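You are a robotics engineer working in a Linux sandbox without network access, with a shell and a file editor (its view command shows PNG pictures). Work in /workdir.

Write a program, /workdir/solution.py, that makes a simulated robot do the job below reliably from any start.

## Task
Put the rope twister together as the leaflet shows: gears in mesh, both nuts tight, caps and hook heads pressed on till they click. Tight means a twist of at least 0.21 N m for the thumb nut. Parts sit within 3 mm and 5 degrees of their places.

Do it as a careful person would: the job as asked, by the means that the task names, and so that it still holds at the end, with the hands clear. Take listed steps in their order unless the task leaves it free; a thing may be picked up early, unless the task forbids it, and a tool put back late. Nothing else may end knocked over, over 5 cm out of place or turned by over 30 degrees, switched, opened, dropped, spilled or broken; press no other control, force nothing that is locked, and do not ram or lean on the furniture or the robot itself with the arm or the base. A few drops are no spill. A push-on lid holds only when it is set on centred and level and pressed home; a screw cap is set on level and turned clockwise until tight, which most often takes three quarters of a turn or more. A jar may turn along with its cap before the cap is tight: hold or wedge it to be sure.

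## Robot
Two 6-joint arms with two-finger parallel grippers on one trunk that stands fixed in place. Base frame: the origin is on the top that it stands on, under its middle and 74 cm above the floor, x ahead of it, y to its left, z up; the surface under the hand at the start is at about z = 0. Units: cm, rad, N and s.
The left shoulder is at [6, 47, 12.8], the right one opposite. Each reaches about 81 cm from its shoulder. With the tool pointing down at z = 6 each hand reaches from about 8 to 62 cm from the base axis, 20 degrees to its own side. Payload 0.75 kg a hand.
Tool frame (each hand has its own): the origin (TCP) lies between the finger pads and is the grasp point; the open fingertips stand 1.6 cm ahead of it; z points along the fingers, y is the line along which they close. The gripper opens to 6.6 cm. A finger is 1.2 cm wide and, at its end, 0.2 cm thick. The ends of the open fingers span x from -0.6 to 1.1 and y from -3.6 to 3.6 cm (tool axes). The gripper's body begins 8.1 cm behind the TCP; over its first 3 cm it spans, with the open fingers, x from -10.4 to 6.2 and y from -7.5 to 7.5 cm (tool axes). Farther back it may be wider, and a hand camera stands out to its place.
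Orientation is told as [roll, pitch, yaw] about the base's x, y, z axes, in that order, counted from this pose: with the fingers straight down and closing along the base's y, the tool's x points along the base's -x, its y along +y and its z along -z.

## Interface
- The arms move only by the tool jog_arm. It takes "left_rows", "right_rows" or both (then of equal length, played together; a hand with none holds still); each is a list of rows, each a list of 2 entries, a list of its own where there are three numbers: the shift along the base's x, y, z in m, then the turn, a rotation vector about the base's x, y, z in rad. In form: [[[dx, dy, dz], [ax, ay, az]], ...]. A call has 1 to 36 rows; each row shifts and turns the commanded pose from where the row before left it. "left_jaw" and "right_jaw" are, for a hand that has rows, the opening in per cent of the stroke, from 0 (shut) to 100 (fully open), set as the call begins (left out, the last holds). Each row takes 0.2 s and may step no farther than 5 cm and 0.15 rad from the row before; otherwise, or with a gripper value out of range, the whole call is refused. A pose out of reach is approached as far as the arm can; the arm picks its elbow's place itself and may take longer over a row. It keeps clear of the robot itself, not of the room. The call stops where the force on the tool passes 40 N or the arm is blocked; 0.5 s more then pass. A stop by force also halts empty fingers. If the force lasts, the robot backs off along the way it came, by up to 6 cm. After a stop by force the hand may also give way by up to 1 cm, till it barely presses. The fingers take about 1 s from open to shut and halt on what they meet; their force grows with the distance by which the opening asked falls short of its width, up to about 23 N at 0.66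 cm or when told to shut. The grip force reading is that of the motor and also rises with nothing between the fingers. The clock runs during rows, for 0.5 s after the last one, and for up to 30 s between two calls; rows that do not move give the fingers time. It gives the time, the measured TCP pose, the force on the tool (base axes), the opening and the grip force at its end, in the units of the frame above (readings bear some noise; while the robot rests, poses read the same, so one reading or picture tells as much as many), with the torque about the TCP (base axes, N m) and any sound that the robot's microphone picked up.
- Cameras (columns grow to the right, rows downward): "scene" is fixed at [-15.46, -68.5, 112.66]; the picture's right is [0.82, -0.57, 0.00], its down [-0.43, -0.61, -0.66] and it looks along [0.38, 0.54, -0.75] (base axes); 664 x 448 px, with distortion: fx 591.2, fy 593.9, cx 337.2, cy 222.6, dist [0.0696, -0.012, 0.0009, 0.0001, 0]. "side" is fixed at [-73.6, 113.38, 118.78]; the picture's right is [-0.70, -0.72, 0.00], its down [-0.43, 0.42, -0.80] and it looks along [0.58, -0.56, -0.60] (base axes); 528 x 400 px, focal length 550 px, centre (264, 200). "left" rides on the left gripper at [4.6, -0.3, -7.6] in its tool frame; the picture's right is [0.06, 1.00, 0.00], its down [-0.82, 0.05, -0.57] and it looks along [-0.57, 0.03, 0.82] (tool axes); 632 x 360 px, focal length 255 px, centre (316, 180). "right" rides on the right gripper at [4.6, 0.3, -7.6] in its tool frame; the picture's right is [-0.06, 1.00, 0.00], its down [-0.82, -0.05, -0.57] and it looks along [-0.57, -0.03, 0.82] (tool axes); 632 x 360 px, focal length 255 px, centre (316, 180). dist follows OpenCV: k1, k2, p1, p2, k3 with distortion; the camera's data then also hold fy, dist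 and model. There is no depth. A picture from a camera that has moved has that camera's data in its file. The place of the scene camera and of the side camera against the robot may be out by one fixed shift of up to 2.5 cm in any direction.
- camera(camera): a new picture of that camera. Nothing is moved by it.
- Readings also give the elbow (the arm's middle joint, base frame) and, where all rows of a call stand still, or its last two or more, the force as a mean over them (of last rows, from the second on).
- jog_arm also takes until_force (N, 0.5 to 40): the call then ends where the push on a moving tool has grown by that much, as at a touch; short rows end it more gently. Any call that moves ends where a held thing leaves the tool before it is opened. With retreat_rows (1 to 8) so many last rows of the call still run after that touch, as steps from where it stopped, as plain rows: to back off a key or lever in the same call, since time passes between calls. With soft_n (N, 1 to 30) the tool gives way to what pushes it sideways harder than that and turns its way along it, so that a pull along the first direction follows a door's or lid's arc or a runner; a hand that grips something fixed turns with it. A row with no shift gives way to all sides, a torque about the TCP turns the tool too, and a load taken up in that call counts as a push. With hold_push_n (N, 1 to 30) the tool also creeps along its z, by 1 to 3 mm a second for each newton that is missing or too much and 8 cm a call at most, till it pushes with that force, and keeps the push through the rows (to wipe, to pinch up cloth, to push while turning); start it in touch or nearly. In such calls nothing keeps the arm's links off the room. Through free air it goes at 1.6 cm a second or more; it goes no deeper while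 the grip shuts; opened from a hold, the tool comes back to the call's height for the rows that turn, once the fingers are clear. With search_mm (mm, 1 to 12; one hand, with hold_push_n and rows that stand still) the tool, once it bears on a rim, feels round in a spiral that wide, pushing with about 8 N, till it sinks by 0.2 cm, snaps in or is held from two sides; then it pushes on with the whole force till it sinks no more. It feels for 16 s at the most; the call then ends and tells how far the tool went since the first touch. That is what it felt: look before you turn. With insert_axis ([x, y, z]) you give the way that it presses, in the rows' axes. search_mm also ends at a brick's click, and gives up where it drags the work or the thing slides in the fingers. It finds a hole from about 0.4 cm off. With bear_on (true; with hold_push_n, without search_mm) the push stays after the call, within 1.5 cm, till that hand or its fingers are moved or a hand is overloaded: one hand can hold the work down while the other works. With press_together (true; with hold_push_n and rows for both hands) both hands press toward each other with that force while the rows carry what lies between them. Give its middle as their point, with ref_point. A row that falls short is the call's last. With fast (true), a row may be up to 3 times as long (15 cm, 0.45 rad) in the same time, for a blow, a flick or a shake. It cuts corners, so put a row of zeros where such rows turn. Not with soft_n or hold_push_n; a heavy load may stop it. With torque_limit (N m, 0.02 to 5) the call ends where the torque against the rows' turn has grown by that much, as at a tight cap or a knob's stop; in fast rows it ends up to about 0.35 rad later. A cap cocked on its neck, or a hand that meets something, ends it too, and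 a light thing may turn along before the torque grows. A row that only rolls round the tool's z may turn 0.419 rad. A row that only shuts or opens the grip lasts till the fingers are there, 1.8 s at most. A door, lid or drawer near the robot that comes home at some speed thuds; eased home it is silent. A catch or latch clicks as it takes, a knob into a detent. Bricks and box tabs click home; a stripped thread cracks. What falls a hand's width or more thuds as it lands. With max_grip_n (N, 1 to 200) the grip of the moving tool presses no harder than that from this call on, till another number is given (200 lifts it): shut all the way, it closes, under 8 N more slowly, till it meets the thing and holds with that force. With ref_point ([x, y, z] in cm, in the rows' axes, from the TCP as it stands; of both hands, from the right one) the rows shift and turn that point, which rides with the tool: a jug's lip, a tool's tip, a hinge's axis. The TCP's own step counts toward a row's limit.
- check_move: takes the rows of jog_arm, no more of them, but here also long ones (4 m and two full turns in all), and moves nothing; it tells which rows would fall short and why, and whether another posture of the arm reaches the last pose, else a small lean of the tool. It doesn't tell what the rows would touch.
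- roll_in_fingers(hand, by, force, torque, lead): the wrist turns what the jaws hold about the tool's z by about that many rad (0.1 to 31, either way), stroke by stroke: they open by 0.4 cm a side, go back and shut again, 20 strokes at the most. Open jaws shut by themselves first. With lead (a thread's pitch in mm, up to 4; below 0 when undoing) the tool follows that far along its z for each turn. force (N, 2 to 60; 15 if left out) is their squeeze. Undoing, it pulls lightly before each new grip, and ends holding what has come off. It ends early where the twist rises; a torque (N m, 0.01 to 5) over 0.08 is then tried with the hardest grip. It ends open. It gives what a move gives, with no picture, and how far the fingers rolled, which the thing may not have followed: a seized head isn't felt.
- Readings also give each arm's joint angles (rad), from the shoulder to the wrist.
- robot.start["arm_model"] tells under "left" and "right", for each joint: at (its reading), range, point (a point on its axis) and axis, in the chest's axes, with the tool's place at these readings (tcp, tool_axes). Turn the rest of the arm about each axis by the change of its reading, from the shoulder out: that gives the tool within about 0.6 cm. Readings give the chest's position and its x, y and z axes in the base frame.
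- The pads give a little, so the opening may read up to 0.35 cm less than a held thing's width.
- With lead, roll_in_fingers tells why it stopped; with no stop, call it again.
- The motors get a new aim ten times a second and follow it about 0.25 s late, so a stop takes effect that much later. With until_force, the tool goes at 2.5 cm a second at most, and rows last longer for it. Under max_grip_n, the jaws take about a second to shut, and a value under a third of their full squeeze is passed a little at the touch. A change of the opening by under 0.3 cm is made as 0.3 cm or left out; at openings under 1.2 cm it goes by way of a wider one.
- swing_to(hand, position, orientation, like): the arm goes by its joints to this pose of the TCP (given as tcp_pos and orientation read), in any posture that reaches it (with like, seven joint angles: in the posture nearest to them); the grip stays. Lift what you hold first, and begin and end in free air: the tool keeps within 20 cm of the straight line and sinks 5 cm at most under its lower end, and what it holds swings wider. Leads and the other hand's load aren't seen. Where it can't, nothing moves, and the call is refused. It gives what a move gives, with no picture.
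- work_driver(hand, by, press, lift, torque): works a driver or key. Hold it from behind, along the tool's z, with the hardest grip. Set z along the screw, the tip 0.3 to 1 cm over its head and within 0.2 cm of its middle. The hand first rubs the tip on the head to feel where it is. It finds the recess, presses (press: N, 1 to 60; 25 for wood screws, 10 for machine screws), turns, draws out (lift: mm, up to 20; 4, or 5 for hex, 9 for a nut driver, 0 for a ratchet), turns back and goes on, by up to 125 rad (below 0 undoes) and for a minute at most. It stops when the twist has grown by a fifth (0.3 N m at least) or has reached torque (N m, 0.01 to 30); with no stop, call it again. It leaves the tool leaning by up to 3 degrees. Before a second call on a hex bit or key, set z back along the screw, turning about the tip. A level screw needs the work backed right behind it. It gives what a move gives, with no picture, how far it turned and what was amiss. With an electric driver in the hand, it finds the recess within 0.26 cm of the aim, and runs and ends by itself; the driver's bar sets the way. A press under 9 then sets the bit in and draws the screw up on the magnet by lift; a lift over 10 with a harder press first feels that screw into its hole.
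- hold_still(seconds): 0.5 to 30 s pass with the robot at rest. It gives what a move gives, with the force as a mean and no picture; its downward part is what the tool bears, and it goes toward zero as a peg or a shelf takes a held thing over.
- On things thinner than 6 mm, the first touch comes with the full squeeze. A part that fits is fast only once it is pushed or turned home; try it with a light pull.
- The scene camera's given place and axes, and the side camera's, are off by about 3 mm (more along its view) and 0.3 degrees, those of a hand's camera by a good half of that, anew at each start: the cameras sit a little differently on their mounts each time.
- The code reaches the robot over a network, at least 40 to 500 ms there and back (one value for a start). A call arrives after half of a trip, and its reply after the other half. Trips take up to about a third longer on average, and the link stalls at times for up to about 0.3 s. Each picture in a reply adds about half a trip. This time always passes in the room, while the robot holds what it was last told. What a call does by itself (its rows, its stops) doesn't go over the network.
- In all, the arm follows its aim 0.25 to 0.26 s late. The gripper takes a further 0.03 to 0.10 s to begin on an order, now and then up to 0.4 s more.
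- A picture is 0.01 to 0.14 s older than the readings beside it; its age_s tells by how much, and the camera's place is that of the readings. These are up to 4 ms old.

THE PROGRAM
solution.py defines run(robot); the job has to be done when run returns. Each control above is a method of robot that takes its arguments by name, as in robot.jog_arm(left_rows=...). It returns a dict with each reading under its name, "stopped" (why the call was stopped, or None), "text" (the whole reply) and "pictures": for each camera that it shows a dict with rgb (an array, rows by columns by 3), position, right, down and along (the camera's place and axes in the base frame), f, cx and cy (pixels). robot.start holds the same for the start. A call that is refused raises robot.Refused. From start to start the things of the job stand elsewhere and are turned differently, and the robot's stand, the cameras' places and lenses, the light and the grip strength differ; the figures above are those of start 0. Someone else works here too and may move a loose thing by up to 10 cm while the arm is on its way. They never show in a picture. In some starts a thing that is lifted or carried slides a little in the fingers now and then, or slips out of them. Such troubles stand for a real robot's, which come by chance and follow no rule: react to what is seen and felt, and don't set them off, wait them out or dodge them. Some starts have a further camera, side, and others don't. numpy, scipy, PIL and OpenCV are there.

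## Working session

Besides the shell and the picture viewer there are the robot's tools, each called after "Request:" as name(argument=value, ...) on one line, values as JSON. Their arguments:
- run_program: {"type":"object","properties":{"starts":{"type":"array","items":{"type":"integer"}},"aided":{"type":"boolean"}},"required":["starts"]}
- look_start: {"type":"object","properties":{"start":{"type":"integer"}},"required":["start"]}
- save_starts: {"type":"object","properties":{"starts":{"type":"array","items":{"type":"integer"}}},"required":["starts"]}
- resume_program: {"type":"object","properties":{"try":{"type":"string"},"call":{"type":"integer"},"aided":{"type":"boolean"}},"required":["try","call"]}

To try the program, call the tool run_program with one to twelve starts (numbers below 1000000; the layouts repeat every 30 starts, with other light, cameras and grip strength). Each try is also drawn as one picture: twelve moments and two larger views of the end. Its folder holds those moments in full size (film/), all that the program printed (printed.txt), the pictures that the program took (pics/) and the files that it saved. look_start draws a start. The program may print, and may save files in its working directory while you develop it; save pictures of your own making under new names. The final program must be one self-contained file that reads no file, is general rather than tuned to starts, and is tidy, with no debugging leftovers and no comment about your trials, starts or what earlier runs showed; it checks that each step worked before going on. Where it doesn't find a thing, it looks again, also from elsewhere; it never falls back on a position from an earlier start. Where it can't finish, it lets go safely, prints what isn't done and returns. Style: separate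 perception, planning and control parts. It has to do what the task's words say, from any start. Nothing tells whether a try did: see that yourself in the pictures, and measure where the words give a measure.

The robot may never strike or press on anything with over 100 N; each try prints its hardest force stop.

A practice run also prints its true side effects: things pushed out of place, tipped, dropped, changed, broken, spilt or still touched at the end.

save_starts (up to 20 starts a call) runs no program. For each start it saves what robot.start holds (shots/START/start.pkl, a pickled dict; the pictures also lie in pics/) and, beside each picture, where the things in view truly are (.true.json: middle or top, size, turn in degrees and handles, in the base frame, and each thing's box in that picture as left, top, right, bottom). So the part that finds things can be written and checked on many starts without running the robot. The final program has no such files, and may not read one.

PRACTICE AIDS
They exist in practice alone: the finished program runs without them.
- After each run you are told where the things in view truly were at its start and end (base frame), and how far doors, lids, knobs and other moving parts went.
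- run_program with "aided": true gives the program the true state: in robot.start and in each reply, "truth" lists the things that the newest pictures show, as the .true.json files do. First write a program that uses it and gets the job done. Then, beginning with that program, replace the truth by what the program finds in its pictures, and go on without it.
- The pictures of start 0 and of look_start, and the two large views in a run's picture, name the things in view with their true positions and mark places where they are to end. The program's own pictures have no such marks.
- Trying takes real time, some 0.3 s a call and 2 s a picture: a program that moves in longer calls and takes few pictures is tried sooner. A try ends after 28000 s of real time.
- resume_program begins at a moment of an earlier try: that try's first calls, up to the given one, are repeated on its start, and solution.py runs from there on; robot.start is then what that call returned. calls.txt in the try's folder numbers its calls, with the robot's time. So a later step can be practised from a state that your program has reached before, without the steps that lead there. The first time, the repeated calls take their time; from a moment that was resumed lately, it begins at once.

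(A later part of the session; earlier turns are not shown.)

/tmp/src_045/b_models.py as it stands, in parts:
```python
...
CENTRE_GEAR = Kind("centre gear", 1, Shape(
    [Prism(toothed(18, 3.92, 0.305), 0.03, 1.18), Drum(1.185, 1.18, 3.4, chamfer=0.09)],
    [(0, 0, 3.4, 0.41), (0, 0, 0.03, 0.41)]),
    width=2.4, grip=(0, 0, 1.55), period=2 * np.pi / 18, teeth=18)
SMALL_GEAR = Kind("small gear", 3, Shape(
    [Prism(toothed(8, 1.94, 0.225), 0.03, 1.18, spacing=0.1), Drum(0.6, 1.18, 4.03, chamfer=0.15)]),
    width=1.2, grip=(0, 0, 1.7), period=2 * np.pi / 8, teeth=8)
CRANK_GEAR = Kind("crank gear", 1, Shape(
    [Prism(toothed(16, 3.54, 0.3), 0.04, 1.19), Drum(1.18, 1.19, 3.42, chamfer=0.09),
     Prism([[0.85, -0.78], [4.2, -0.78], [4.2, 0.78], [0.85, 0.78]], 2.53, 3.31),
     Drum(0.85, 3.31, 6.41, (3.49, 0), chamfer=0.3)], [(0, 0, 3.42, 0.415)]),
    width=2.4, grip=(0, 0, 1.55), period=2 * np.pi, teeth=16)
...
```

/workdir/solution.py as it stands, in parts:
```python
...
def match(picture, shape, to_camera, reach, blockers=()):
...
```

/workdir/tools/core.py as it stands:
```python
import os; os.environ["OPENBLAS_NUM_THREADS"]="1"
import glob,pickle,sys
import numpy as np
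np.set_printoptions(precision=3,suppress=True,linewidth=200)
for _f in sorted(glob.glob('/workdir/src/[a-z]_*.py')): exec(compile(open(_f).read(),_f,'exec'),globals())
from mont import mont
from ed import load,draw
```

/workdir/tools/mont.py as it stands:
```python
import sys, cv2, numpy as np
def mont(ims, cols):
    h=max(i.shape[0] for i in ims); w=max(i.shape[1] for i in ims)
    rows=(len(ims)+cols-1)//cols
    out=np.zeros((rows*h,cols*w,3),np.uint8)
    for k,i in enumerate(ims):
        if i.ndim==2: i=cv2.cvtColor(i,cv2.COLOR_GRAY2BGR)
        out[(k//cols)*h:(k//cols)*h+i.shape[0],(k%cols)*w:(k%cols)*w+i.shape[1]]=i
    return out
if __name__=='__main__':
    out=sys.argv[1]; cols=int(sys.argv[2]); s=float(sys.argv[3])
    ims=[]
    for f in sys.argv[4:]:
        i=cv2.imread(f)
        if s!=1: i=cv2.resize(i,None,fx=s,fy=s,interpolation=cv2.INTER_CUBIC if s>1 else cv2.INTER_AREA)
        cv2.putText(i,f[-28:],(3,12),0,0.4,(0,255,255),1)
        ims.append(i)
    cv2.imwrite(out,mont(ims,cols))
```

```bash
cd /workdir && cp solution.py fallback_045.py.txt; for d in runs/045_*; do echo "$d printed: $(wc -c < $d/printed.txt)"; done; ls runs/045_start308 runs/045_start308/film | head -40; sed -n '400,412p' runs/045_start308/calls.txt | cut -c1-260; cat tools/nuts.py
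```

```text
runs/045_start300 printed: 0
runs/045_start301 printed: 0
runs/045_start302 printed: 0
runs/045_start303 printed: 0
runs/045_start304 printed: 0
runs/045_start305 printed: 0
runs/045_start306 printed: 0
runs/045_start307 printed: 0
runs/045_start308 printed: 0
runs/045_start309 printed: 0
runs/045_start310 printed: 0
runs/045_start311 printed: 0
runs/045_start308:
calls.txt
film
film.png
pics
printed.txt
solution.py

runs/045_start308/film:
00_0s.png
01_55s.png
02_111s.png
03_198s.png
04_309s.png
05_486s.png
06_673s.png
07_877s.png
08_1089s.png
09_1346s.png
10_1655s.png
11_2010s.png
400 820.5 s jog_arm
401 820.8 s camera
402 823.0 s jog_arm
403 823.3 s camera
404 831.8 s jog_arm
405 833.2 s jog_arm
406 833.5 s camera
407 836.9 s jog_arm
408 837.2 s camera
409 840.8 s jog_arm
410 841.1 s camera
411 843.2 s jog_arm
412 845.4 s jog_arm
import glob,re,sys,numpy as np
for f in sorted(glob.glob('/workdir/runs/%s_*/log.txt'%sys.argv[1])):
    out=[];free=[];back=[];seq=[];last=''
    for l in open(f):
        if l.startswith('#'): last=l
        m=re.match(r'  roll J6 (\S+) twist (\S+) op (\S+) lag (\S+)',l)
        if m:
            tw=float(m[2])
            if 'torque_limit' in last: seq=[]; free+= [tw]*('stopped' not in last)
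            elif 'jaw' in last: back.append(tw)
            else: seq.append(tw)
        if l.startswith('TIGHTEN'):
            s=np.array(seq); out.append('%s%.2f/%d'%('' if 'True' in l else 'X',max((s[1:]+s[:-1])/2) if len(s)>1 else s.max(),len(s)))
    print(f.split('/')[-2][4:],'free %.2f±%.2f back %.2f'%(np.mean(free),np.std(free),np.mean(back)),*out)
```

View /workdir/runs/045_start308/film.png

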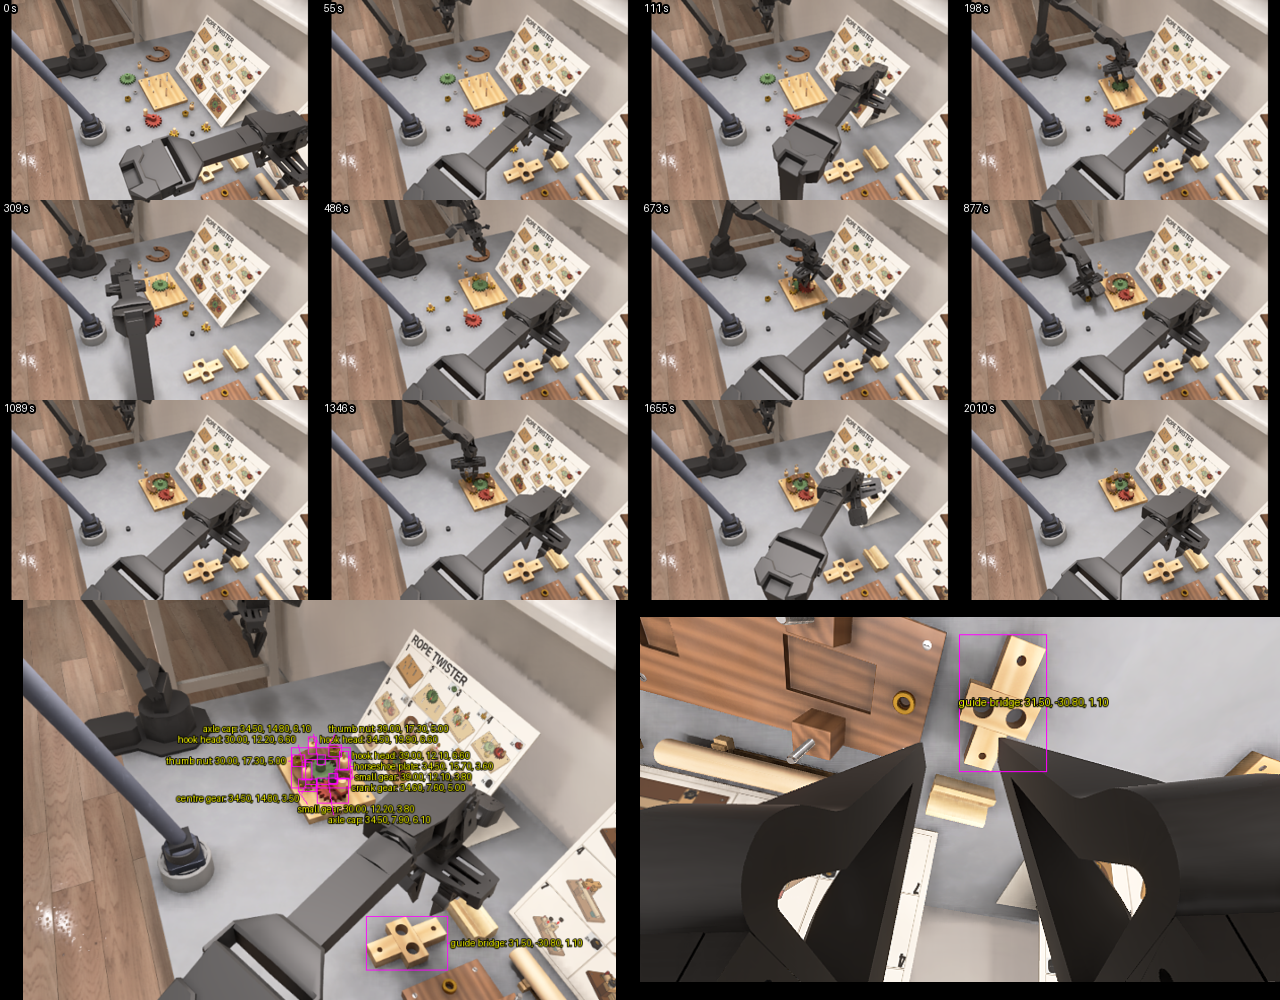

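```bash
cd /workdir && cat > /tmp/mesh.py <<'E'
import sys; sys.path.insert(0,'/workdir/tools')
from core import *
# centre yaw, crank yaw, small gears at bearings -30, 90, 210 deg
D={300:(-81,-112,-116,-140,125),301:(74,-85,-13,-34,86),302:(-136,-72,-87,129,150),303:(-76,-72,92,-96,-116),304:(69,-78,132,157,53),305:(143,-73,-86,-48,-25),
306:(96,-108,25,-121,34),307:(140,-112,-24,-40,-145),308:(-171,-78,125,160,104),309:(38,-87,-165,47,174),310:(59,-68,-73,137,165),311:(-121,-88,-159,130,-105)}
C=CENTRE_GEAR.teeth; print(C,CRANK_GEAR.teeth,SMALL_GEAR.teeth)
for s,(c,*g) in D.items():
    print(s,[round(((C*(c-b)+n*(y-b-180))/360)%1,2) for y,b,n in zip(g,(-90,-30,90,210),(CRANK_GEAR.teeth,)+(SMALL_GEAR.teeth,)*3)])
E
python3 /tmp/mesh.py; python3 tools/nuts.py 042 | cut -c1-130
```

```text
18 16 8
300 [0.47, 0.54, 0.34, 0.56]
301 [0.42, 0.58, 0.44, 0.44]
302 [0.5, 0.43, 0.57, 0.37]
303 [0.5, 0.41, 0.57, 0.46]
304 [0.48, 0.55, 0.44, 0.46]
305 [0.41, 0.41, 0.58, 0.43]
306 [0.5, 0.52, 0.61, 0.39]
307 [0.52, 0.63, 0.61, 0.61]
308 [0.48, 0.39, 0.51, 0.59]
309 [0.53, 0.4, 0.44, 0.6]
310 [0.43, 0.49, 0.49, 0.45]
311 [0.54, 0.58, 0.34, 0.45]
start248 free 0.02±0.03 back -0.01 0.33/3 0.43/3 0.40/2 0.36/5
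start250 free 0.03±0.03 back 0.02 0.34/2 0.40/4 0.38/2 0.43/3
start251 free 0.01±0.03 back 0.01 0.33/3 0.39/5 0.35/3 0.40/2
start252 free 0.05±0.03 back -0.00 0.33/5 0.36/4 0.36/2 0.36/4
start258 free 0.04±0.03 back 0.01 0.44/3 0.34/7 0.46/3 0.36/5
start259 free 0.04±0.03 back 0.02 0.37/2 0.36/6 0.41/3 0.38/3
start260 free 0.02±0.02 back 0.02 0.38/3 0.35/6 0.34/2 0.48/3
start261 free 0.01±0.03 back 0.01 0.35/2 0.44/3 0.43/3 0.42/3
start263 free 0.05±0.04 back 0.02 0.34/3 0.36/13 0.35/2 0.33/2
start264 free 0.05±0.02 back 0.01 0.33/4 0.45/2 0.33/2 0.33/5
start265 free 0.02±0.02 back 0.01 0.36/3 0.33/9 0.33/2 0.37/10
start269 free 0.03±0.02 back 0.00 0.36/2 0.35/7 0.35/2 0.40/3
```

Request:
run_program(starts=[312,313,314,315,316,317,318,319,320,321,322,323])

```text
start 312: the program ran to its end; ended at 1442 s after 742 calls; force stops 0; side effects: none; picture: runs/046_start312/film.png
truly, at the start (base frame, cm): centre gear middle [20.3, 8.9, 1.7], turned -37.0 degrees; crank gear middle [25.1, -5.1, 3.2], turned 173.0 degrees; horseshoe plate middle [37.3, 39.2, 0.5], turned -126.0 degrees; small gear middle [51.6, -21.1, 2.0], turned 135.0 degrees; small gear middle [43.8, -4.8, 2.0], turned -154.0 degrees; small gear middle [46.8, 25.7, 2.0], turned -123.0 degrees; plate spacer middle [20.0, 21.9, 0.7], turned -61.0 degrees; plate spacer middle [36.8, 26.4, 0.7], turned 143.0 degrees; hook head middle [12.7, 28.7, 2.1], turned 107.0 degrees; hook head middle [46.0, 14.7, 2.1], turned -101.0 degrees; hook head middle [15.7, 20.2, 2.1], turned -112.0 degrees; thumb nut middle [29.1, -13.3, 0.9], turned -172.0 degrees; axle cap middle [47.7, 2.3, 0.8], turned -104.0 degrees; thumb nut middle [16.2, -7.5, 0.9], turned -42.0 degrees; axle cap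 middle [40.8, -22.3, 0.8], turned -166.0 degrees; guide bridge middle [31.5, -30.7, 1.1], turned -90.0 degrees
truly, at the end (base frame, cm): centre gear middle [34.5, 14.8, 3.5], turned 126.0 degrees; crank gear middle [34.4, 7.6, 5.0], turned -96.0 degrees; horseshoe plate middle [34.5, 15.7, 3.6], turned -90.0 degrees; small gear middle [30.0, 12.1, 3.8], turned -167.0 degrees; small gear middle [34.5, 19.9, 3.8], turned -104.0 degrees; small gear middle [39.0, 12.1, 3.8], turned -87.0 degrees; plate spacer middle [29.9, 17.4, 2.4], turned -75.0 degrees; plate spacer middle [39.0, 17.3, 2.4], turned 53.0 degrees; hook head middle [34.5, 20.0, 6.6], turned 179.0 degrees; hook head middle [30.0, 12.2, 6.6], turned -46.0 degrees; hook head middle [39.0, 12.1, 6.6], turned -68.0 degrees; thumb nut middle [30.0, 17.4, 5.0], turned -82.0 degrees; axle cap middle [34.5, 8.0, 6.1], turned -59.0 degrees; thumb nut middle [39.0, 17.4, 5.0], turned 105.0 degrees; axle cap middle [34.5, 14.8, 6.1], turned -107.0 degrees; guide bridge middle [31.5, -30.7, 1.1], turned -90.0 degrees

start 313: the program ran to its end; ended at 1347 s after 767 calls; force stops 0; side effects: none; picture: runs/046_start313/film.png
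truly, at the start (base frame, cm): centre gear middle [19.5, 27.6, 1.7], turned 6.0 degrees; crank gear middle [24.0, -6.0, 3.2], turned -6.0 degrees; horseshoe plate middle [41.7, 33.8, 0.5], turned -88.0 degrees; small gear middle [36.7, -17.2, 2.0], turned 44.0 degrees; small gear middle [44.9, -0.2, 2.0], turned 18.0 degrees; small gear middle [35.8, -4.9, 2.0], turned -139.0 degrees; plate spacer middle [45.5, 5.3, 0.7], turned 98.0 degrees; plate spacer middle [21.1, 15.6, 0.7], turned 167.0 degrees; hook head middle [26.6, 43.0, 2.1], turned -57.0 degrees; hook head middle [9.3, 32.4, 2.1], turned -151.0 degrees; hook head middle [30.0, 31.2, 2.1], turned 92.0 degrees; thumb nut middle [20.4, -14.5, 0.9], turned 1.0 degrees; axle cap middle [15.8, 1.6, 0.8], turned 82.0 degrees; thumb nut middle [44.4, -15.8, 0.9], turned 38.0 degrees; axle cap middle [14.3, 20.8, 0.8], turned 5.0 degrees; dowel blank middle [47.0, -52.7, 2.8], turned -90.0 degrees
truly, at the end (base frame, cm): centre gear middle [34.5, 14.7, 3.5], turned 61.0 degrees; crank gear middle [34.6, 7.6, 5.0], turned -67.0 degrees; horseshoe plate middle [34.4, 15.7, 3.6], turned -90.0 degrees; small gear middle [34.5, 19.9, 3.8], turned 83.0 degrees; small gear middle [30.0, 12.1, 3.8], turned 31.0 degrees; small gear middle [39.0, 12.1, 3.8], turned -123.0 degrees; plate spacer middle [29.9, 17.4, 2.4], turned -172.0 degrees; plate spacer middle [38.9, 17.3, 2.4], turned -103.0 degrees; hook head middle [30.0, 12.1, 6.6], turned -101.0 degrees; hook head middle [34.5, 19.9, 6.6], turned 157.0 degrees; hook head middle [38.9, 12.2, 6.6], turned 43.0 degrees; thumb nut middle [39.0, 17.3, 5.0], turned 110.0 degrees; axle cap middle [34.5, 14.7, 6.1], turned 127.0 degrees; thumb nut middle [30.0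, 17.4, 5.0], turned -153.0 degrees; axle cap middle [34.5, 8.0, 6.1], turned 34.0 degrees; guide bridge middle [31.5, -30.8, 1.1], turned -90.0 degrees

start 314: the program ran to its end; ended at 2132 s after 989 calls; force stops 0; side effects: none; picture: runs/046_start314/film.png
truly, at the start (base frame, cm): centre gear middle [20.6, 36.2, 1.7], turned 116.0 degrees; crank gear middle [10.8, -2.9, 3.2], turned 67.0 degrees; horseshoe plate middle [42.8, 46.3, 0.5], turned -78.0 degrees; small gear middle [16.6, 20.0, 2.0], turned 38.0 degrees; small gear middle [41.7, -8.4, 2.0], turned 49.0 degrees; small gear middle [27.9, -14.5, 2.0], turned 49.0 degrees; plate spacer middle [29.2, 33.1, 0.7], turned -29.0 degrees; plate spacer middle [18.2, 44.9, 0.7], turned 116.0 degrees; hook head middle [39.9, -1.8, 2.1], turned 29.0 degrees; hook head middle [32.9, 2.4, 2.1], turned 13.0 degrees; hook head middle [37.8, 3.0, 2.1], turned 106.0 degrees; thumb nut middle [51.3, -14.0, 0.9], turned 129.0 degrees; axle cap middle [45.7, 4.5, 0.8], turned -177.0 degrees; thumb nut middle [33.3, -5.1, 0.9], turned 31.0 degrees; axle cap middle [24.5, -0.7, 0.8], turned 143.0 degrees; dowel blank middle [47.0, -47.7, 2.8], turned -90.0 degrees
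truly, at the end (base frame, cm): centre gear middle [34.5, 19.7, 3.5], turned 104.0 degrees; crank gear middle [34.6, 12.6, 5.0], turned -72.0 degrees; horseshoe plate middle [34.4, 20.7, 3.6], turned -90.0 degrees; small gear middle [39.0, 17.1, 3.8], turned 48.0 degrees; small gear middle [30.0, 17.1, 3.8], turned 113.0 degrees; small gear middle [34.5, 24.9, 3.8], turned 85.0 degrees; plate spacer middle [39.0, 22.4, 2.4], turned -148.0 degrees; plate spacer middle [30.1, 22.4, 2.4], turned 117.0 degrees; hook head middle [30.0, 17.2, 6.6], turned 32.0 degrees; hook head middle [34.4, 24.9, 6.6], turned 122.0 degrees; hook head middle [39.0, 17.1, 6.6], turned 134.0 degrees; thumb nut middle [30.0, 22.4, 5.0], turned -86.0 degrees; axle cap middle [34.5, 13.0, 6.1], turned -86.0 degrees; thumb nut middle [39.0, 22.3, 5.0], turned -138.0 degrees; axle cap middle [34.5, 19.7, 6.1], turned 172.0 degrees; guide bridge middle [31.5, -25.8, 1.1], turned -90.0 degrees

start 315: the program ran to its end; ended at 1509 s after 833 calls; force stops 0; side effects: none; picture: runs/046_start315/film.png
truly, at the start (base frame, cm): centre gear middle [34.3, 27.9, 1.7], turned -5.0 degrees; crank gear middle [11.1, 9.6, 3.2], turned 123.0 degrees; horseshoe plate middle [43.5, 42.8, 0.5], turned -26.0 degrees; small gear middle [44.5, 6.2, 2.0], turned 89.0 degrees; small gear middle [41.7, -21.2, 2.0], turned 159.0 degrees; small gear middle [26.1, -4.7, 2.0], turned 58.0 degrees; plate spacer middle [24.5, 27.7, 0.7], turned -45.0 degrees; plate spacer middle [23.3, 32.7, 0.7], turned -170.0 degrees; hook head middle [44.5, 0.6, 2.1], turned 116.0 degrees; hook head middle [19.1, 6.4, 2.1], turned -9.0 degrees; hook head middle [56.3, -20.4, 2.1], turned -143.0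 degrees; thumb nut middle [19.0, -9.0, 0.9], turned -44.0 degrees; axle cap middle [44.7, 15.0, 0.8], turned 81.0 degrees; thumb nut middle [30.1, -14.1, 0.9], turned -28.0 degrees; axle cap middle [39.3, -11.6, 0.8], turned -152.0 degrees; dowel blank middle [47.0, -52.7, 2.8], turned -90.0 degrees
truly, at the end (base frame, cm): centre gear middle [34.5, 14.7, 3.5], turned 24.0 degrees; crank gear middle [34.6, 7.6, 5.0], turned -74.0 degrees; horseshoe plate middle [34.4, 15.7, 3.6], turned -90.0 degrees; small gear middle [34.5, 19.9, 3.8], turned -139.0 degrees; small gear middle [30.0, 12.1, 3.8], turned -161.0 degrees; small gear middle [39.0, 12.1, 3.8], turned -131.0 degrees; hook head middle [34.5, 19.9, 6.6], turned -11.0 degrees; hook head middle [39.0, 12.2, 6.6], turned -22.0 degrees; hook head middle [30.0, 12.1, 6.6], turned 157.0 degrees; thumb nut middle [39.0, 17.4, 5.0], turned 92.0 degrees; axle cap middle [34.5, 14.8, 6.1], turned -59.0 degrees; thumb nut middle [30.0, 17.4, 5.0], turned 89.0 degrees; axle cap middle [34.5, 8.0, 6.1], turned -108.0 degrees; guide bridge middle [31.5, -30.8, 1.1], turned -90.0 degrees; grooved backer middle [44.5, -31.0, 1.5], turned -90.0 degrees; dowel blank middle [47.0, -52.7, 2.8], turned -90.0 degrees

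start 316: the program ran to its end; ended at 1715 s after 828 calls; force stops 0; side effects: none; picture: runs/046_start316/film.png
truly, at the start (base frame, cm): centre gear middle [15.0, 29.5, 1.7], turned -161.0 degrees; crank gear middle [26.4, -0.4, 3.2], turned -64.0 degrees; horseshoe plate middle [38.6, 39.7, 0.5], turned 136.0 degrees; small gear middle [19.9, 10.0, 2.0], turned -51.0 degrees; small gear middle [63.1, -7.2, 2.0], turned 56.0 degrees; small gear middle [35.8, -3.9, 2.0], turned -102.0 degrees; plate spacer middle [23.0, 33.7, 0.7], turned 101.0 degrees; plate spacer middle [25.9, 46.0, 0.7], turned -2.0 degrees; hook head middle [38.5, 1.8, 2.1], turned -166.0 degrees; hook head middle [46.5, 25.1, 2.1], turned -44.0 degrees; hook head middle [43.0, -9.8, 2.1], turned -139.0 degrees; thumb nut middle [19.3, 18.5, 0.9], turned 156.0 degrees; axle cap middle [47.0, 2.2, 0.8], turned -165.0 degrees; thumb nut middle [28.9, -11.0, 0.9], turned 179.0 degrees; axle cap middle [45.0, -2.5, 0.8], turned -137.0 degrees; dowel blank middle [47.0, -47.7, 2.8], turned -90.0 degrees
truly, at the end (base frame, cm): centre gear middle [34.5, 19.7, 3.5], turned -145.0 degrees; crank gear middle [34.5, 12.6, 5.0], turned -85.0 degrees; horseshoe plate middle [34.5, 20.7, 3.6], turned -91.0 degrees; small gear middle [39.0, 17.1, 3.8], turned -20.0 degrees; small gear middle [30.0, 17.2, 3.8], turned 131.0 degrees; small gear middle [34.5, 25.0, 3.8], turned -39.0 degrees; plate spacer middle [39.0, 22.3, 2.4], turned -3.0 degrees; plate spacer middle [30.0, 22.4, 2.4], turned -32.0 degrees; hook head middle [34.5, 25.0, 6.6], turned 22.0 degrees; hook head middle [39.0, 17.1, 6.6], turned 45.0 degrees; hook head middle [29.9, 17.2, 6.6], turned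 -124.0 degrees; thumb nut middle [39.0, 22.3, 5.0], turned -45.0 degrees; axle cap middle [34.5, 12.9, 6.1], turned -180.0 degrees; thumb nut middle [30.0, 22.3, 5.0], turned -10.0 degrees; axle cap middle [34.5, 19.7, 6.1], turned -92.0 degrees; guide bridge middle [31.5, -25.8, 1.1], turned -90.0 degrees

start 317: the program ran to its end; ended at 1343 s after 785 calls; force stops 0; side effects: none; picture: runs/046_start317/film.png
truly, at the start (base frame, cm): centre gear middle [12.2, 14.9, 1.7], turned -2.0 degrees; crank gear middle [21.2, -8.0, 3.2], turned 46.0 degrees; horseshoe plate middle [41.5, 45.6, 0.5], turned -97.0 degrees; small gear middle [19.2, 6.5, 2.0], turned 81.0 degrees; small gear middle [46.8, -18.9, 2.0], turned -48.0 degrees; small gear middle [41.2, -3.6, 2.0], turned -63.0 degrees; plate spacer middle [21.7, 37.5, 0.7], turned -48.0 degrees; plate spacer middle [22.4, 22.1, 0.7], turned 101.0 degrees; hook head middle [14.7, 37.3, 2.1], turned -29.0 degrees; hook head middle [46.6, 6.8, 2.1], turned -166.0 degrees; hook head middle [35.1, -11.8, 2.1], turned -71.0 degrees; thumb nut middle [13.0, 4.0, 0.9], turned -65.0 degrees; axle cap middle [9.9, -8.3, 0.8], turned -63.0 degrees; thumb nut middle [34.1, -22.7, 0.9], turned -139.0 degrees; axle cap middle [47.5, 12.8, 0.8], turned -126.0 degrees; rope twister leaflet middle [60.8, 6.8, 13.3], turned -89.0 degrees
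truly, at the end (base frame, cm): centre gear middle [34.5, 14.8, 3.5], turned 31.0 degrees; crank gear middle [34.4, 7.6, 5.0], turned -102.0 degrees; horseshoe plate middle [34.4, 15.7, 3.6], turned -90.0 degrees; small gear middle [39.0, 12.1, 3.8], turned 127.0 degrees; small gear middle [30.0, 12.1, 3.8], turned 0.0 degrees; small gear middle [34.5, 19.9, 3.8], turned 18.0 degrees; plate spacer middle [39.0, 17.4, 2.4], turned -168.0 degrees; plate spacer middle [30.0, 17.4, 2.4], turned 132.0 degrees; hook head middle [30.0, 12.1, 6.6], turned -78.0 degrees; hook head middle [39.0, 12.1, 6.6], turned -45.0 degrees; hook head middle [34.5, 19.9, 6.6], turned 0.0 degrees; thumb nut middle [39.0, 17.3, 5.0], turned 136.0 degrees; axle cap middle [34.5, 7.9, 6.1], turned -138.0 degrees; thumb nut middle [30.0, 17.3, 5.0], turned -60.0 degrees; axle cap middle [34.5, 14.7, 6.1], turned -21.0 degrees; guide bridge middle [31.5, -30.8, 1.1], turned -90.0 degrees

start 318: the program ran to its end; ended at 1455 s after 765 calls; force stops 0; side effects: none; picture: runs/046_start318/film.png
truly, at the start (base frame, cm): centre gear middle [16.1, 19.6, 1.7], turned 100.0 degrees; crank gear middle [29.6, -7.1, 3.2], turned 78.0 degrees; horseshoe plate middle [43.5, 33.7, 0.5], turned -90.0 degrees; small gear middle [32.4, 28.7, 2.0], turned -22.0 degrees; small gear middle [33.5, -20.1, 2.0], turned 134.0 degrees; small gear middle [46.2, -2.1, 2.0], turned 140.0 degrees; plate spacer middle [28.3, 35.1, 0.7], turned -89.0 degrees; plate spacer middle [29.8, 46.5, 0.7], turned 51.0 degrees; hook head middle [21.6, 31.7, 2.1], turned -132.0 degrees; hook head middle [14.0, 7.2, 2.1], turned -58.0 degrees; hook head middle [38.5, -6.4, 2.1], turned 178.0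 degrees; thumb nut middle [20.5, -9.1, 0.9], turned -77.0 degrees; axle cap middle [46.6, 22.6, 0.8], turned -140.0 degrees; thumb nut middle [40.1, -21.7, 0.9], turned -41.0 degrees; axle cap middle [22.9, 10.1, 0.8], turned 162.0 degrees; dowel blank middle [47.0, -52.7, 2.8], turned -90.0 degrees
truly, at the end (base frame, cm): centre gear middle [34.5, 14.7, 3.5], turned 126.0 degrees; crank gear middle [34.6, 7.6, 5.0], turned -74.0 degrees; horseshoe plate middle [34.5, 15.7, 3.6], turned -90.0 degrees; small gear middle [39.0, 12.2, 3.8], turned -45.0 degrees; small gear middle [34.5, 20.0, 3.8], turned -154.0 degrees; small gear middle [30.0, 12.2, 3.8], turned -164.0 degrees; plate spacer middle [29.9, 17.4, 2.4], turned -90.0 degrees; plate spacer middle [39.0, 17.3, 2.4], turned -100.0 degrees; hook head middle [39.0, 12.2, 6.6], turned -168.0 degrees; hook head middle [34.5, 20.0, 6.6], turned -78.0 degrees; hook head middle [30.0, 12.2, 6.6], turned -169.0 degrees; thumb nut middle [39.0, 17.4, 5.0], turned -9.0 degrees; axle cap middle [34.5, 7.9, 6.1], turned -154.0 degrees; thumb nut middle [30.0, 17.4, 5.0], turned 64.0 degrees; axle cap middle [34.5, 14.7, 6.1], turned 162.0 degrees; guide bridge middle [31.5, -30.8, 1.1], turned -90.0 degrees

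start 319: the program ran to its end; ended at 1331 s after 774 calls; force stops 0; side effects: none; picture: runs/046_start319/film.png
truly, at the start (base frame, cm): centre gear middle [16.3, 26.3, 1.7], turned 130.0 degrees; crank gear middle [19.9, 3.8, 3.2], turned 158.0 degrees; horseshoe plate middle [40.9, 35.4, 0.5], turned -90.0 degrees; small gear middle [46.5, -19.9, 2.0], turned 176.0 degrees; small gear middle [22.9, -5.5, 2.0], turned 100.0 degrees; small gear middle [29.0, -21.2, 2.0], turned -154.0 degrees; plate spacer middle [29.1, 37.5, 0.7], turned 15.0 degrees; plate spacer middle [29.6, 26.5, 0.7], turned 17.0 degrees; hook head middle [36.2, 46.5, 2.1], turned -126.0 degrees; hook head middle [22.1, 42.6, 2.1], turned 122.0 degrees; hook head middle [18.5, 15.8, 2.1], turned 84.0 degrees; thumb nut middle [43.4, -9.1, 0.9], turned -146.0 degrees; axle cap middle [29.8, -7.1, 0.8], turned -179.0 degrees; thumb nut middle [12.4, -9.8, 0.9], turned -142.0 degrees; axle cap middle [34.8, -2.7, 0.8], turned 58.0 degrees; dowel blank middle [47.0, -52.7, 2.8], turned -90.0 degrees
truly, at the end (base frame, cm): centre gear middle [34.5, 14.7, 3.5], turned 120.0 degrees; crank gear middle [34.5, 7.6, 5.0], turned -90.0 degrees; horseshoe plate middle [34.4, 15.7, 3.6], turned -90.0 degrees; small gear middle [30.0, 12.2, 3.8], turned -101.0 degrees; small gear middle [39.0, 12.1, 3.8], turned -81.0 degrees; small gear middle [34.5, 20.0, 3.8], turned -87.0 degrees; plate spacer middle [39.0, 17.4, 2.4], turned -105.0 degrees; plate spacer middle [30.0, 17.3, 2.4], turned 47.0 degrees; hook head middle [34.5, 20.0, 6.6], turned -135.0 degrees; hook head middle [39.0, 12.1, 6.6], turned 103.0 degrees; hook head middle [30.0, 12.1, 6.6], turned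 135.0 degrees; thumb nut middle [30.0, 17.3, 5.0], turned -56.0 degrees; axle cap middle [34.5, 7.9, 6.1], turned -179.0 degrees; thumb nut middle [39.0, 17.3, 5.0], turned 39.0 degrees; axle cap middle [34.5, 14.8, 6.1], turned -62.0 degrees; guide bridge middle [31.5, -30.8, 1.1], turned -90.0 degrees

start 320: the program ran to its end; ended at 1845 s after 904 calls; force stops 0; side effects: none; picture: runs/046_start320/film.png
truly, at the start (base frame, cm): centre gear middle [30.6, 31.5, 1.7], turned 55.0 degrees; crank gear middle [13.7, 11.8, 3.2], turned -178.0 degrees; horseshoe plate middle [47.4, 44.7, 0.5], turned -32.0 degrees; small gear middle [31.3, -21.6, 2.0], turned 50.0 degrees; small gear middle [48.2, -18.3, 2.0], turned -105.0 degrees; small gear middle [46.6, 2.0, 2.0], turned -120.0 degrees; plate spacer middle [20.3, 6.4, 0.7], turned -179.0 degrees; plate spacer middle [23.6, 12.9, 0.7], turned 147.0 degrees; hook head middle [43.7, 14.5, 2.1], turned 21.0 degrees; hook head middle [47.0, 32.3, 2.1], turned -43.0 degrees; hook head middle [32.1, -4.8, 2.1], turned -171.0 degrees; thumb nut middle [27.6, -3.2, 0.9], turned 114.0 degrees; axle cap middle [42.3, -9.3, 0.8], turned 51.0 degrees; thumb nut middle [57.6, -19.9, 0.9], turned -23.0 degrees; axle cap middle [47.6, 8.1, 0.8], turned -169.0 degrees; guide bridge middle [31.5, -30.8, 1.1], turned -90.0 degrees
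truly, at the end (base frame, cm): centre gear middle [34.5, 14.8, 3.5], turned -4.0 degrees; crank gear middle [34.4, 7.6, 5.0], turned -107.0 degrees; horseshoe plate middle [34.4, 15.7, 3.6], turned -90.0 degrees; small gear middle [39.0, 12.2, 3.8], turned 112.0 degrees; small gear middle [34.5, 19.9, 3.8], turned -41.0 degrees; small gear middle [30.0, 12.1, 3.8], turned -138.0 degrees; plate spacer middle [39.0, 17.3, 2.4], turned 106.0 degrees; plate spacer middle [30.0, 17.4, 2.4], turned 132.0 degrees; hook head middle [30.0, 12.1, 6.6], turned -68.0 degrees; hook head middle [39.0, 12.2, 6.6], turned -79.0 degrees; hook head middle [34.5, 19.9, 6.6], turned -45.0 degrees; thumb nut middle [39.0, 17.3, 5.0], turned -146.0 degrees; axle cap middle [34.5, 8.0, 6.1], turned -129.0 degrees; thumb nut middle [30.0, 17.3, 5.0], turned 92.0 degrees; axle cap middle [34.5, 14.7, 6.1], turned 101.0 degrees; guide bridge middle [31.5, -30.8, 1.1], turned -90.0 degrees

start 321: the program ran to its end; ended at 1349 s after 820 calls; force stops 0; side effects: none; picture: runs/046_start321/film.png
truly, at the start (base frame, cm): centre gear middle [6.9, 25.5, 1.7], turned 85.0 degrees; crank gear middle [53.7, -16.4, 3.2], turned -176.0 degrees; horseshoe plate middle [43.3, 33.6, 0.5], turned -88.0 degrees; small gear middle [17.6, -22.4, 2.0], turned -134.0 degrees; small gear middle [30.1, -7.1, 2.0], turned -3.0 degrees; small gear middle [14.8, 11.5, 2.0], turned 149.0 degrees; plate spacer middle [22.1, 49.2, 0.7], turned -80.0 degrees; plate spacer middle [33.3, 31.5, 0.7], turned 71.0 degrees; hook head middle [43.8, 19.9, 2.1], turned -4.0 degrees; hook head middle [32.2, 43.0, 2.1], turned 165.0 degrees; hook head middle [20.3, 2.6, 2.1], turned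 164.0 degrees; thumb nut middle [35.3, -11.4, 0.9], turned 176.0 degrees; axle cap middle [29.6, -14.0, 0.8], turned -152.0 degrees; thumb nut middle [37.5, -6.5, 0.9], turned 107.0 degrees; axle cap middle [29.5, 29.1, 0.8], turned 103.0 degrees; dowel blank middle [47.0, -52.7, 2.8], turned -90.0 degrees
truly, at the end (base frame, cm): centre gear middle [34.5, 14.7, 3.5], turned 78.0 degrees; crank gear middle [34.6, 7.6, 5.0], turned -67.0 degrees; horseshoe plate middle [34.5, 15.8, 3.6], turned -90.0 degrees; small gear middle [30.0, 12.2, 3.8], turned -108.0 degrees; small gear middle [34.5, 20.0, 3.8], turned 54.0 degrees; small gear middle [39.0, 12.2, 3.8], turned -156.0 degrees; plate spacer middle [39.0, 17.4, 2.4], turned 129.0 degrees; plate spacer middle [30.0, 17.4, 2.4], turned 56.0 degrees; hook head middle [30.0, 12.2, 6.6], turned -25.0 degrees; hook head middle [34.5, 20.0, 6.6], turned 111.0 degrees; hook head middle [39.0, 12.2, 6.6], turned -25.0 degrees; thumb nut middle [30.0, 17.3, 5.0], turned -95.0 degrees; axle cap middle [34.5, 7.9, 6.1], turned 75.0 degrees; thumb nut middle [39.0, 17.3, 5.0], turned -158.0 degrees; axle cap middle [34.5, 14.8, 6.1], turned 133.0 degrees; guide bridge middle [31.5, -30.8, 1.1], turned -90.0 degrees

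start 322: the program ran to its end; ended at 1660 s after 867 calls; force stops 0; side effects: none; picture: runs/046_start322/film.png
truly, at the start (base frame, cm): centre gear middle [17.2, 28.3, 1.7], turned -124.0 degrees; crank gear middle [12.3, 6.0, 3.2], turned -51.0 degrees; horseshoe plate middle [41.9, 38.7, 0.5], turned -148.0 degrees; small gear middle [34.6, -3.8, 2.0], turned -87.0 degrees; small gear middle [40.7, -11.0, 2.0], turned -97.0 degrees; small gear middle [47.4, 0.3, 2.0], turned -144.0 degrees; plate spacer middle [23.6, 13.4, 0.7], turned -3.0 degrees; plate spacer middle [28.8, 32.0, 0.7], turned 4.0 degrees; hook head middle [29.9, 44.7, 2.1], turned 1.0 degrees; hook head middle [19.5, -7.6, 2.1], turned -49.0 degrees; hook head middle [24.3, 1.9, 2.1], turned -134.0 degrees; thumb nut middle [24.8, -21.8, 0.9], turned -65.0 degrees; axle cap middle [47.3, -12.2, 0.8], turned 148.0 degrees; thumb nut middle [36.8, -21.2, 0.9], turned -152.0 degrees; axle cap middle [42.8, -19.1, 0.8], turned -113.0 degrees; guide bridge middle [31.5, -30.7, 1.1], turned -90.0 degrees
truly, at the end (base frame, cm): centre gear middle [34.5, 14.8, 3.5], turned -95.0 degrees; crank gear middle [34.4, 7.6, 5.0], turned -95.0 degrees; horseshoe plate middle [34.4, 15.7, 3.6], turned -90.0 degrees; small gear middle [39.0, 12.2, 3.8], turned -44.0 degrees; small gear middle [34.5, 20.0, 3.8], turned -59.0 degrees; small gear middle [30.0, 12.1, 3.8], turned -161.0 degrees; plate spacer middle [30.0, 17.4, 2.4], turned -19.0 degrees; plate spacer middle [38.9, 17.4, 2.4], turned 78.0 degrees; hook head middle [39.0, 12.2, 6.6], turned 55.0 degrees; hook head middle [30.0, 12.1, 6.6], turned -125.0 degrees; hook head middle [34.5, 20.0, 6.6], turned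 44.0 degrees; thumb nut middle [39.0, 17.4, 5.0], turned 133.0 degrees; axle cap middle [34.5, 8.0, 6.1], turned 164.0 degrees; thumb nut middle [30.0, 17.4, 5.0], turned -26.0 degrees; axle cap middle [34.5, 14.8, 6.1], turned -51.0 degrees; guide bridge middle [31.5, -30.7, 1.1], turned -90.0 degrees

start 323: the program ran to its end; ended at 1497 s after 789 calls; force stops 0; side effects: none; picture: runs/046_start323/film.png
truly, at the start (base frame, cm): centre gear middle [18.6, 27.8, 1.7], turned 50.0 degrees; crank gear middle [21.0, -3.2, 3.2], turned -14.0 degrees; horseshoe plate middle [39.4, 33.7, 0.5], turned 178.0 degrees; small gear middle [48.6, -17.6, 2.0], turned 38.0 degrees; small gear middle [38.5, -18.7, 2.0], turned 82.0 degrees; small gear middle [35.6, -10.6, 2.0], turned 160.0 degrees; plate spacer middle [20.7, 38.0, 0.7], turned 121.0 degrees; plate spacer middle [28.8, 31.7, 0.7], turned 37.0 degrees; hook head middle [55.3, -4.9, 2.1], turned 124.0 degrees; hook head middle [30.6, -2.2, 2.1], turned 115.0 degrees; hook head middle [24.9, 10.8, 2.1], turned -81.0 degrees; thumb nut middle [18.5, 9.3, 0.9], turned 55.0 degrees; axle cap middle [17.7, 15.5, 0.8], turned 94.0 degrees; thumb nut middle [45.2, -0.3, 0.9], turned -87.0 degrees; axle cap middle [43.2, -9.2, 0.8], turned 10.0 degrees; guide bridge middle [31.5, -30.8, 1.1], turned -90.0 degrees
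truly, at the end (base frame, cm): centre gear middle [34.5, 14.7, 3.5], turned 27.0 degrees; crank gear middle [34.6, 7.6, 5.0], turned -74.0 degrees; horseshoe plate middle [34.5, 15.6, 3.6], turned -90.0 degrees; small gear middle [30.0, 12.1, 3.8], turned 98.0 degrees; small gear middle [34.5, 19.9, 3.8], turned 161.0 degrees; small gear middle [39.0, 12.1, 3.8], turned -132.0 degrees; plate spacer middle [39.0, 17.3, 2.4], turned 1.0 degrees; plate spacer middle [30.0, 17.3, 2.4], turned 37.0 degrees; hook head middle [30.0, 12.2, 6.6], turned -169.0 degrees; hook head middle [39.0, 12.1, 6.6], turned -82.0 degrees; hook head middle [34.5, 19.9, 6.6], turned -100.0 degrees; thumb nut middle [39.0, 17.4, 5.0], turned -153.0 degrees; axle cap middle [34.5, 14.7, 6.1], turned 109.0 degrees; thumb nut middle [30.0, 17.4, 5.0], turned 62.0 degrees; axle cap middle [34.5, 7.9, 6.1], turned 11.0 degrees; guide bridge middle [31.5, -30.8, 1.1], turned -90.0 degrees
```

```bash
cd /workdir; cat tools/vp.py; for d in runs/046_*; do echo -n "$(wc -c < $d/printed.txt) "; done; echo; ls runs/046_start315/pics | head -4; python3 - <<'E'
import glob,re,itertools
for d in sorted(glob.glob('/workdir/runs/04[56]_*')):
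    fs=sorted((int(re.match(r'\d+',f.split('/')[-1])[0]),f.split('_')[-1][0]) for f in glob.glob(d+'/pics/*.png')+glob.glob(d+'/pics/*.jpg'))
    g=[(k,[n for n,_ in v]) for k,v in itertools.groupby(fs,key=lambda x:x[1])]
    print(d[-3:],len(fs),[(v[0],len(v)) for k,v in g if k=='r' and v[0]>40 and len(v)>=6])
E
```

```text
import sys,glob,cv2,json,numpy as np
run=sys.argv[1]; ims=[]
for n in sys.argv[2].split(','):
    f=[f for f in glob.glob('/workdir/runs/%s/pics/*.png'%run) if int(f.split('/')[-1].split('_')[0])==int(n)][0]
    im=cv2.imread(f); j=json.load(open(f[:-3]+'json')); cv2.putText(im,'%s %s'%(f.split('/')[-1],np.round(j.get('position',0),1)),(5,15),0,.5,(0,0,255),1); ims.append(im)
while len(ims)%2: ims.append(ims[0]*0)
cv2.imwrite('/tmp/v.png',np.vstack([np.hstack(ims[i:i+2]) for i in range(0,len(ims),2)]))
0 0 0 0 0 0 0 0 0 0 0 0 
000_left.json
000_left.png
000_right.json
000_right.png
300 231 [(163, 6), (213, 6), (479, 6), (609, 6), (654, 6)]
301 221 [(162, 6)]
302 243 [(161, 6), (208, 6), (263, 6), (499, 6), (659, 6), (780, 6)]
303 279 [(229, 7), (290, 6), (564, 6), (725, 6), (810, 6)]
304 247 [(41, 16), (135, 6), (186, 6), (233, 6), (503, 6), (787, 6)]
305 230 [(161, 6), (210, 6), (257, 6), (492, 6)]
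306 243 [(187, 6), (481, 6), (645, 6)]
307 250 [(164, 6), (212, 6), (362, 6), (503, 6), (633, 6), (682, 6), (800, 6)]
308 327 [(134, 6), (183, 6), (230, 6), (269, 7), (577, 6), (733, 6), (862, 7), (990, 6)]
309 234 [(41, 16), (162, 6), (210, 6), (259, 6), (755, 6)]
310 246 [(41, 16), (218, 6), (368, 6), (501, 6), (668, 6), (793, 6)]
311 252 [(132, 6), (181, 6), (230, 6), (527, 6), (661, 6), (711, 6)]
312 233 [(41, 16), (160, 6), (207, 6), (472, 6), (600, 6)]
313 238 [(133, 6), (183, 6), (232, 6), (403, 6), (531, 6)]
314 333 [(170, 6), (213, 7), (303, 6), (512, 6), (654, 6), (699, 7), (995, 6)]
315 270 [(190, 6), (457, 6), (503, 7), (701, 6), (834, 6)]
316 272 [(129, 7), (245, 6), (291, 7), (549, 6), (666, 6), (831, 6)]
317 245 [(160, 6), (208, 6), (273, 6), (509, 6), (733, 6)]
318 239 [(161, 6), (211, 6), (258, 6), (379, 6), (511, 6), (764, 6)]
319 243 [(162, 6), (214, 6), (502, 6), (664, 6)]
320 296 [(41, 16), (139, 6), (192, 6), (438, 7), (495, 6), (628, 6), (792, 6)]
321 257 [(163, 6), (212, 6), (263, 6), (394, 6), (524, 6), (689, 6)]
322 282 [(41, 16), (136, 6), (210, 7), (270, 6), (465, 6), (598, 6), (724, 6), (772, 6)]
323 243 [(41, 16), (137, 6), (185, 6), (235, 6), (512, 6), (674, 6), (793, 6)]
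```

```bash
cd /workdir && cat > tools/before.py <<'E'
import sys,glob,cv2,numpy as np
rows=[]
for a in sys.argv[1:]:
    run,n=a.split(':'); n=int(n)
    fs=sorted((int(f.split('/')[-1].split('_')[0]),f) for f in glob.glob('/workdir/runs/%s/pics/*.png'%run))
    row=[]
    for k,f in [x for x in fs if x[0]<n][-4:]:
        im=cv2.resize(cv2.imread(f)[:300,100:532],None,fx=.8,fy=.8,interpolation=cv2.INTER_AREA); cv2.putText(im,'%s %s'%(run[-3:],f.split('/')[-1][:-4]),(5,15),0,.5,(0,0,255),1); row.append(im)
    rows.append(np.hstack(row))
cv2.imwrite('/tmp/v.png',np.vstack(rows))
E
python3 tools/before.py 045_start303:229 045_start308:269 045_start308:862 046_start314:213 046_start314:699; cp /tmp/v.png /tmp/v1.png; python3 tools/before.py 046_start315:503 046_start316:129 046_start316:291 046_start320:438 046_start322:210
```

```text
(no output)
```

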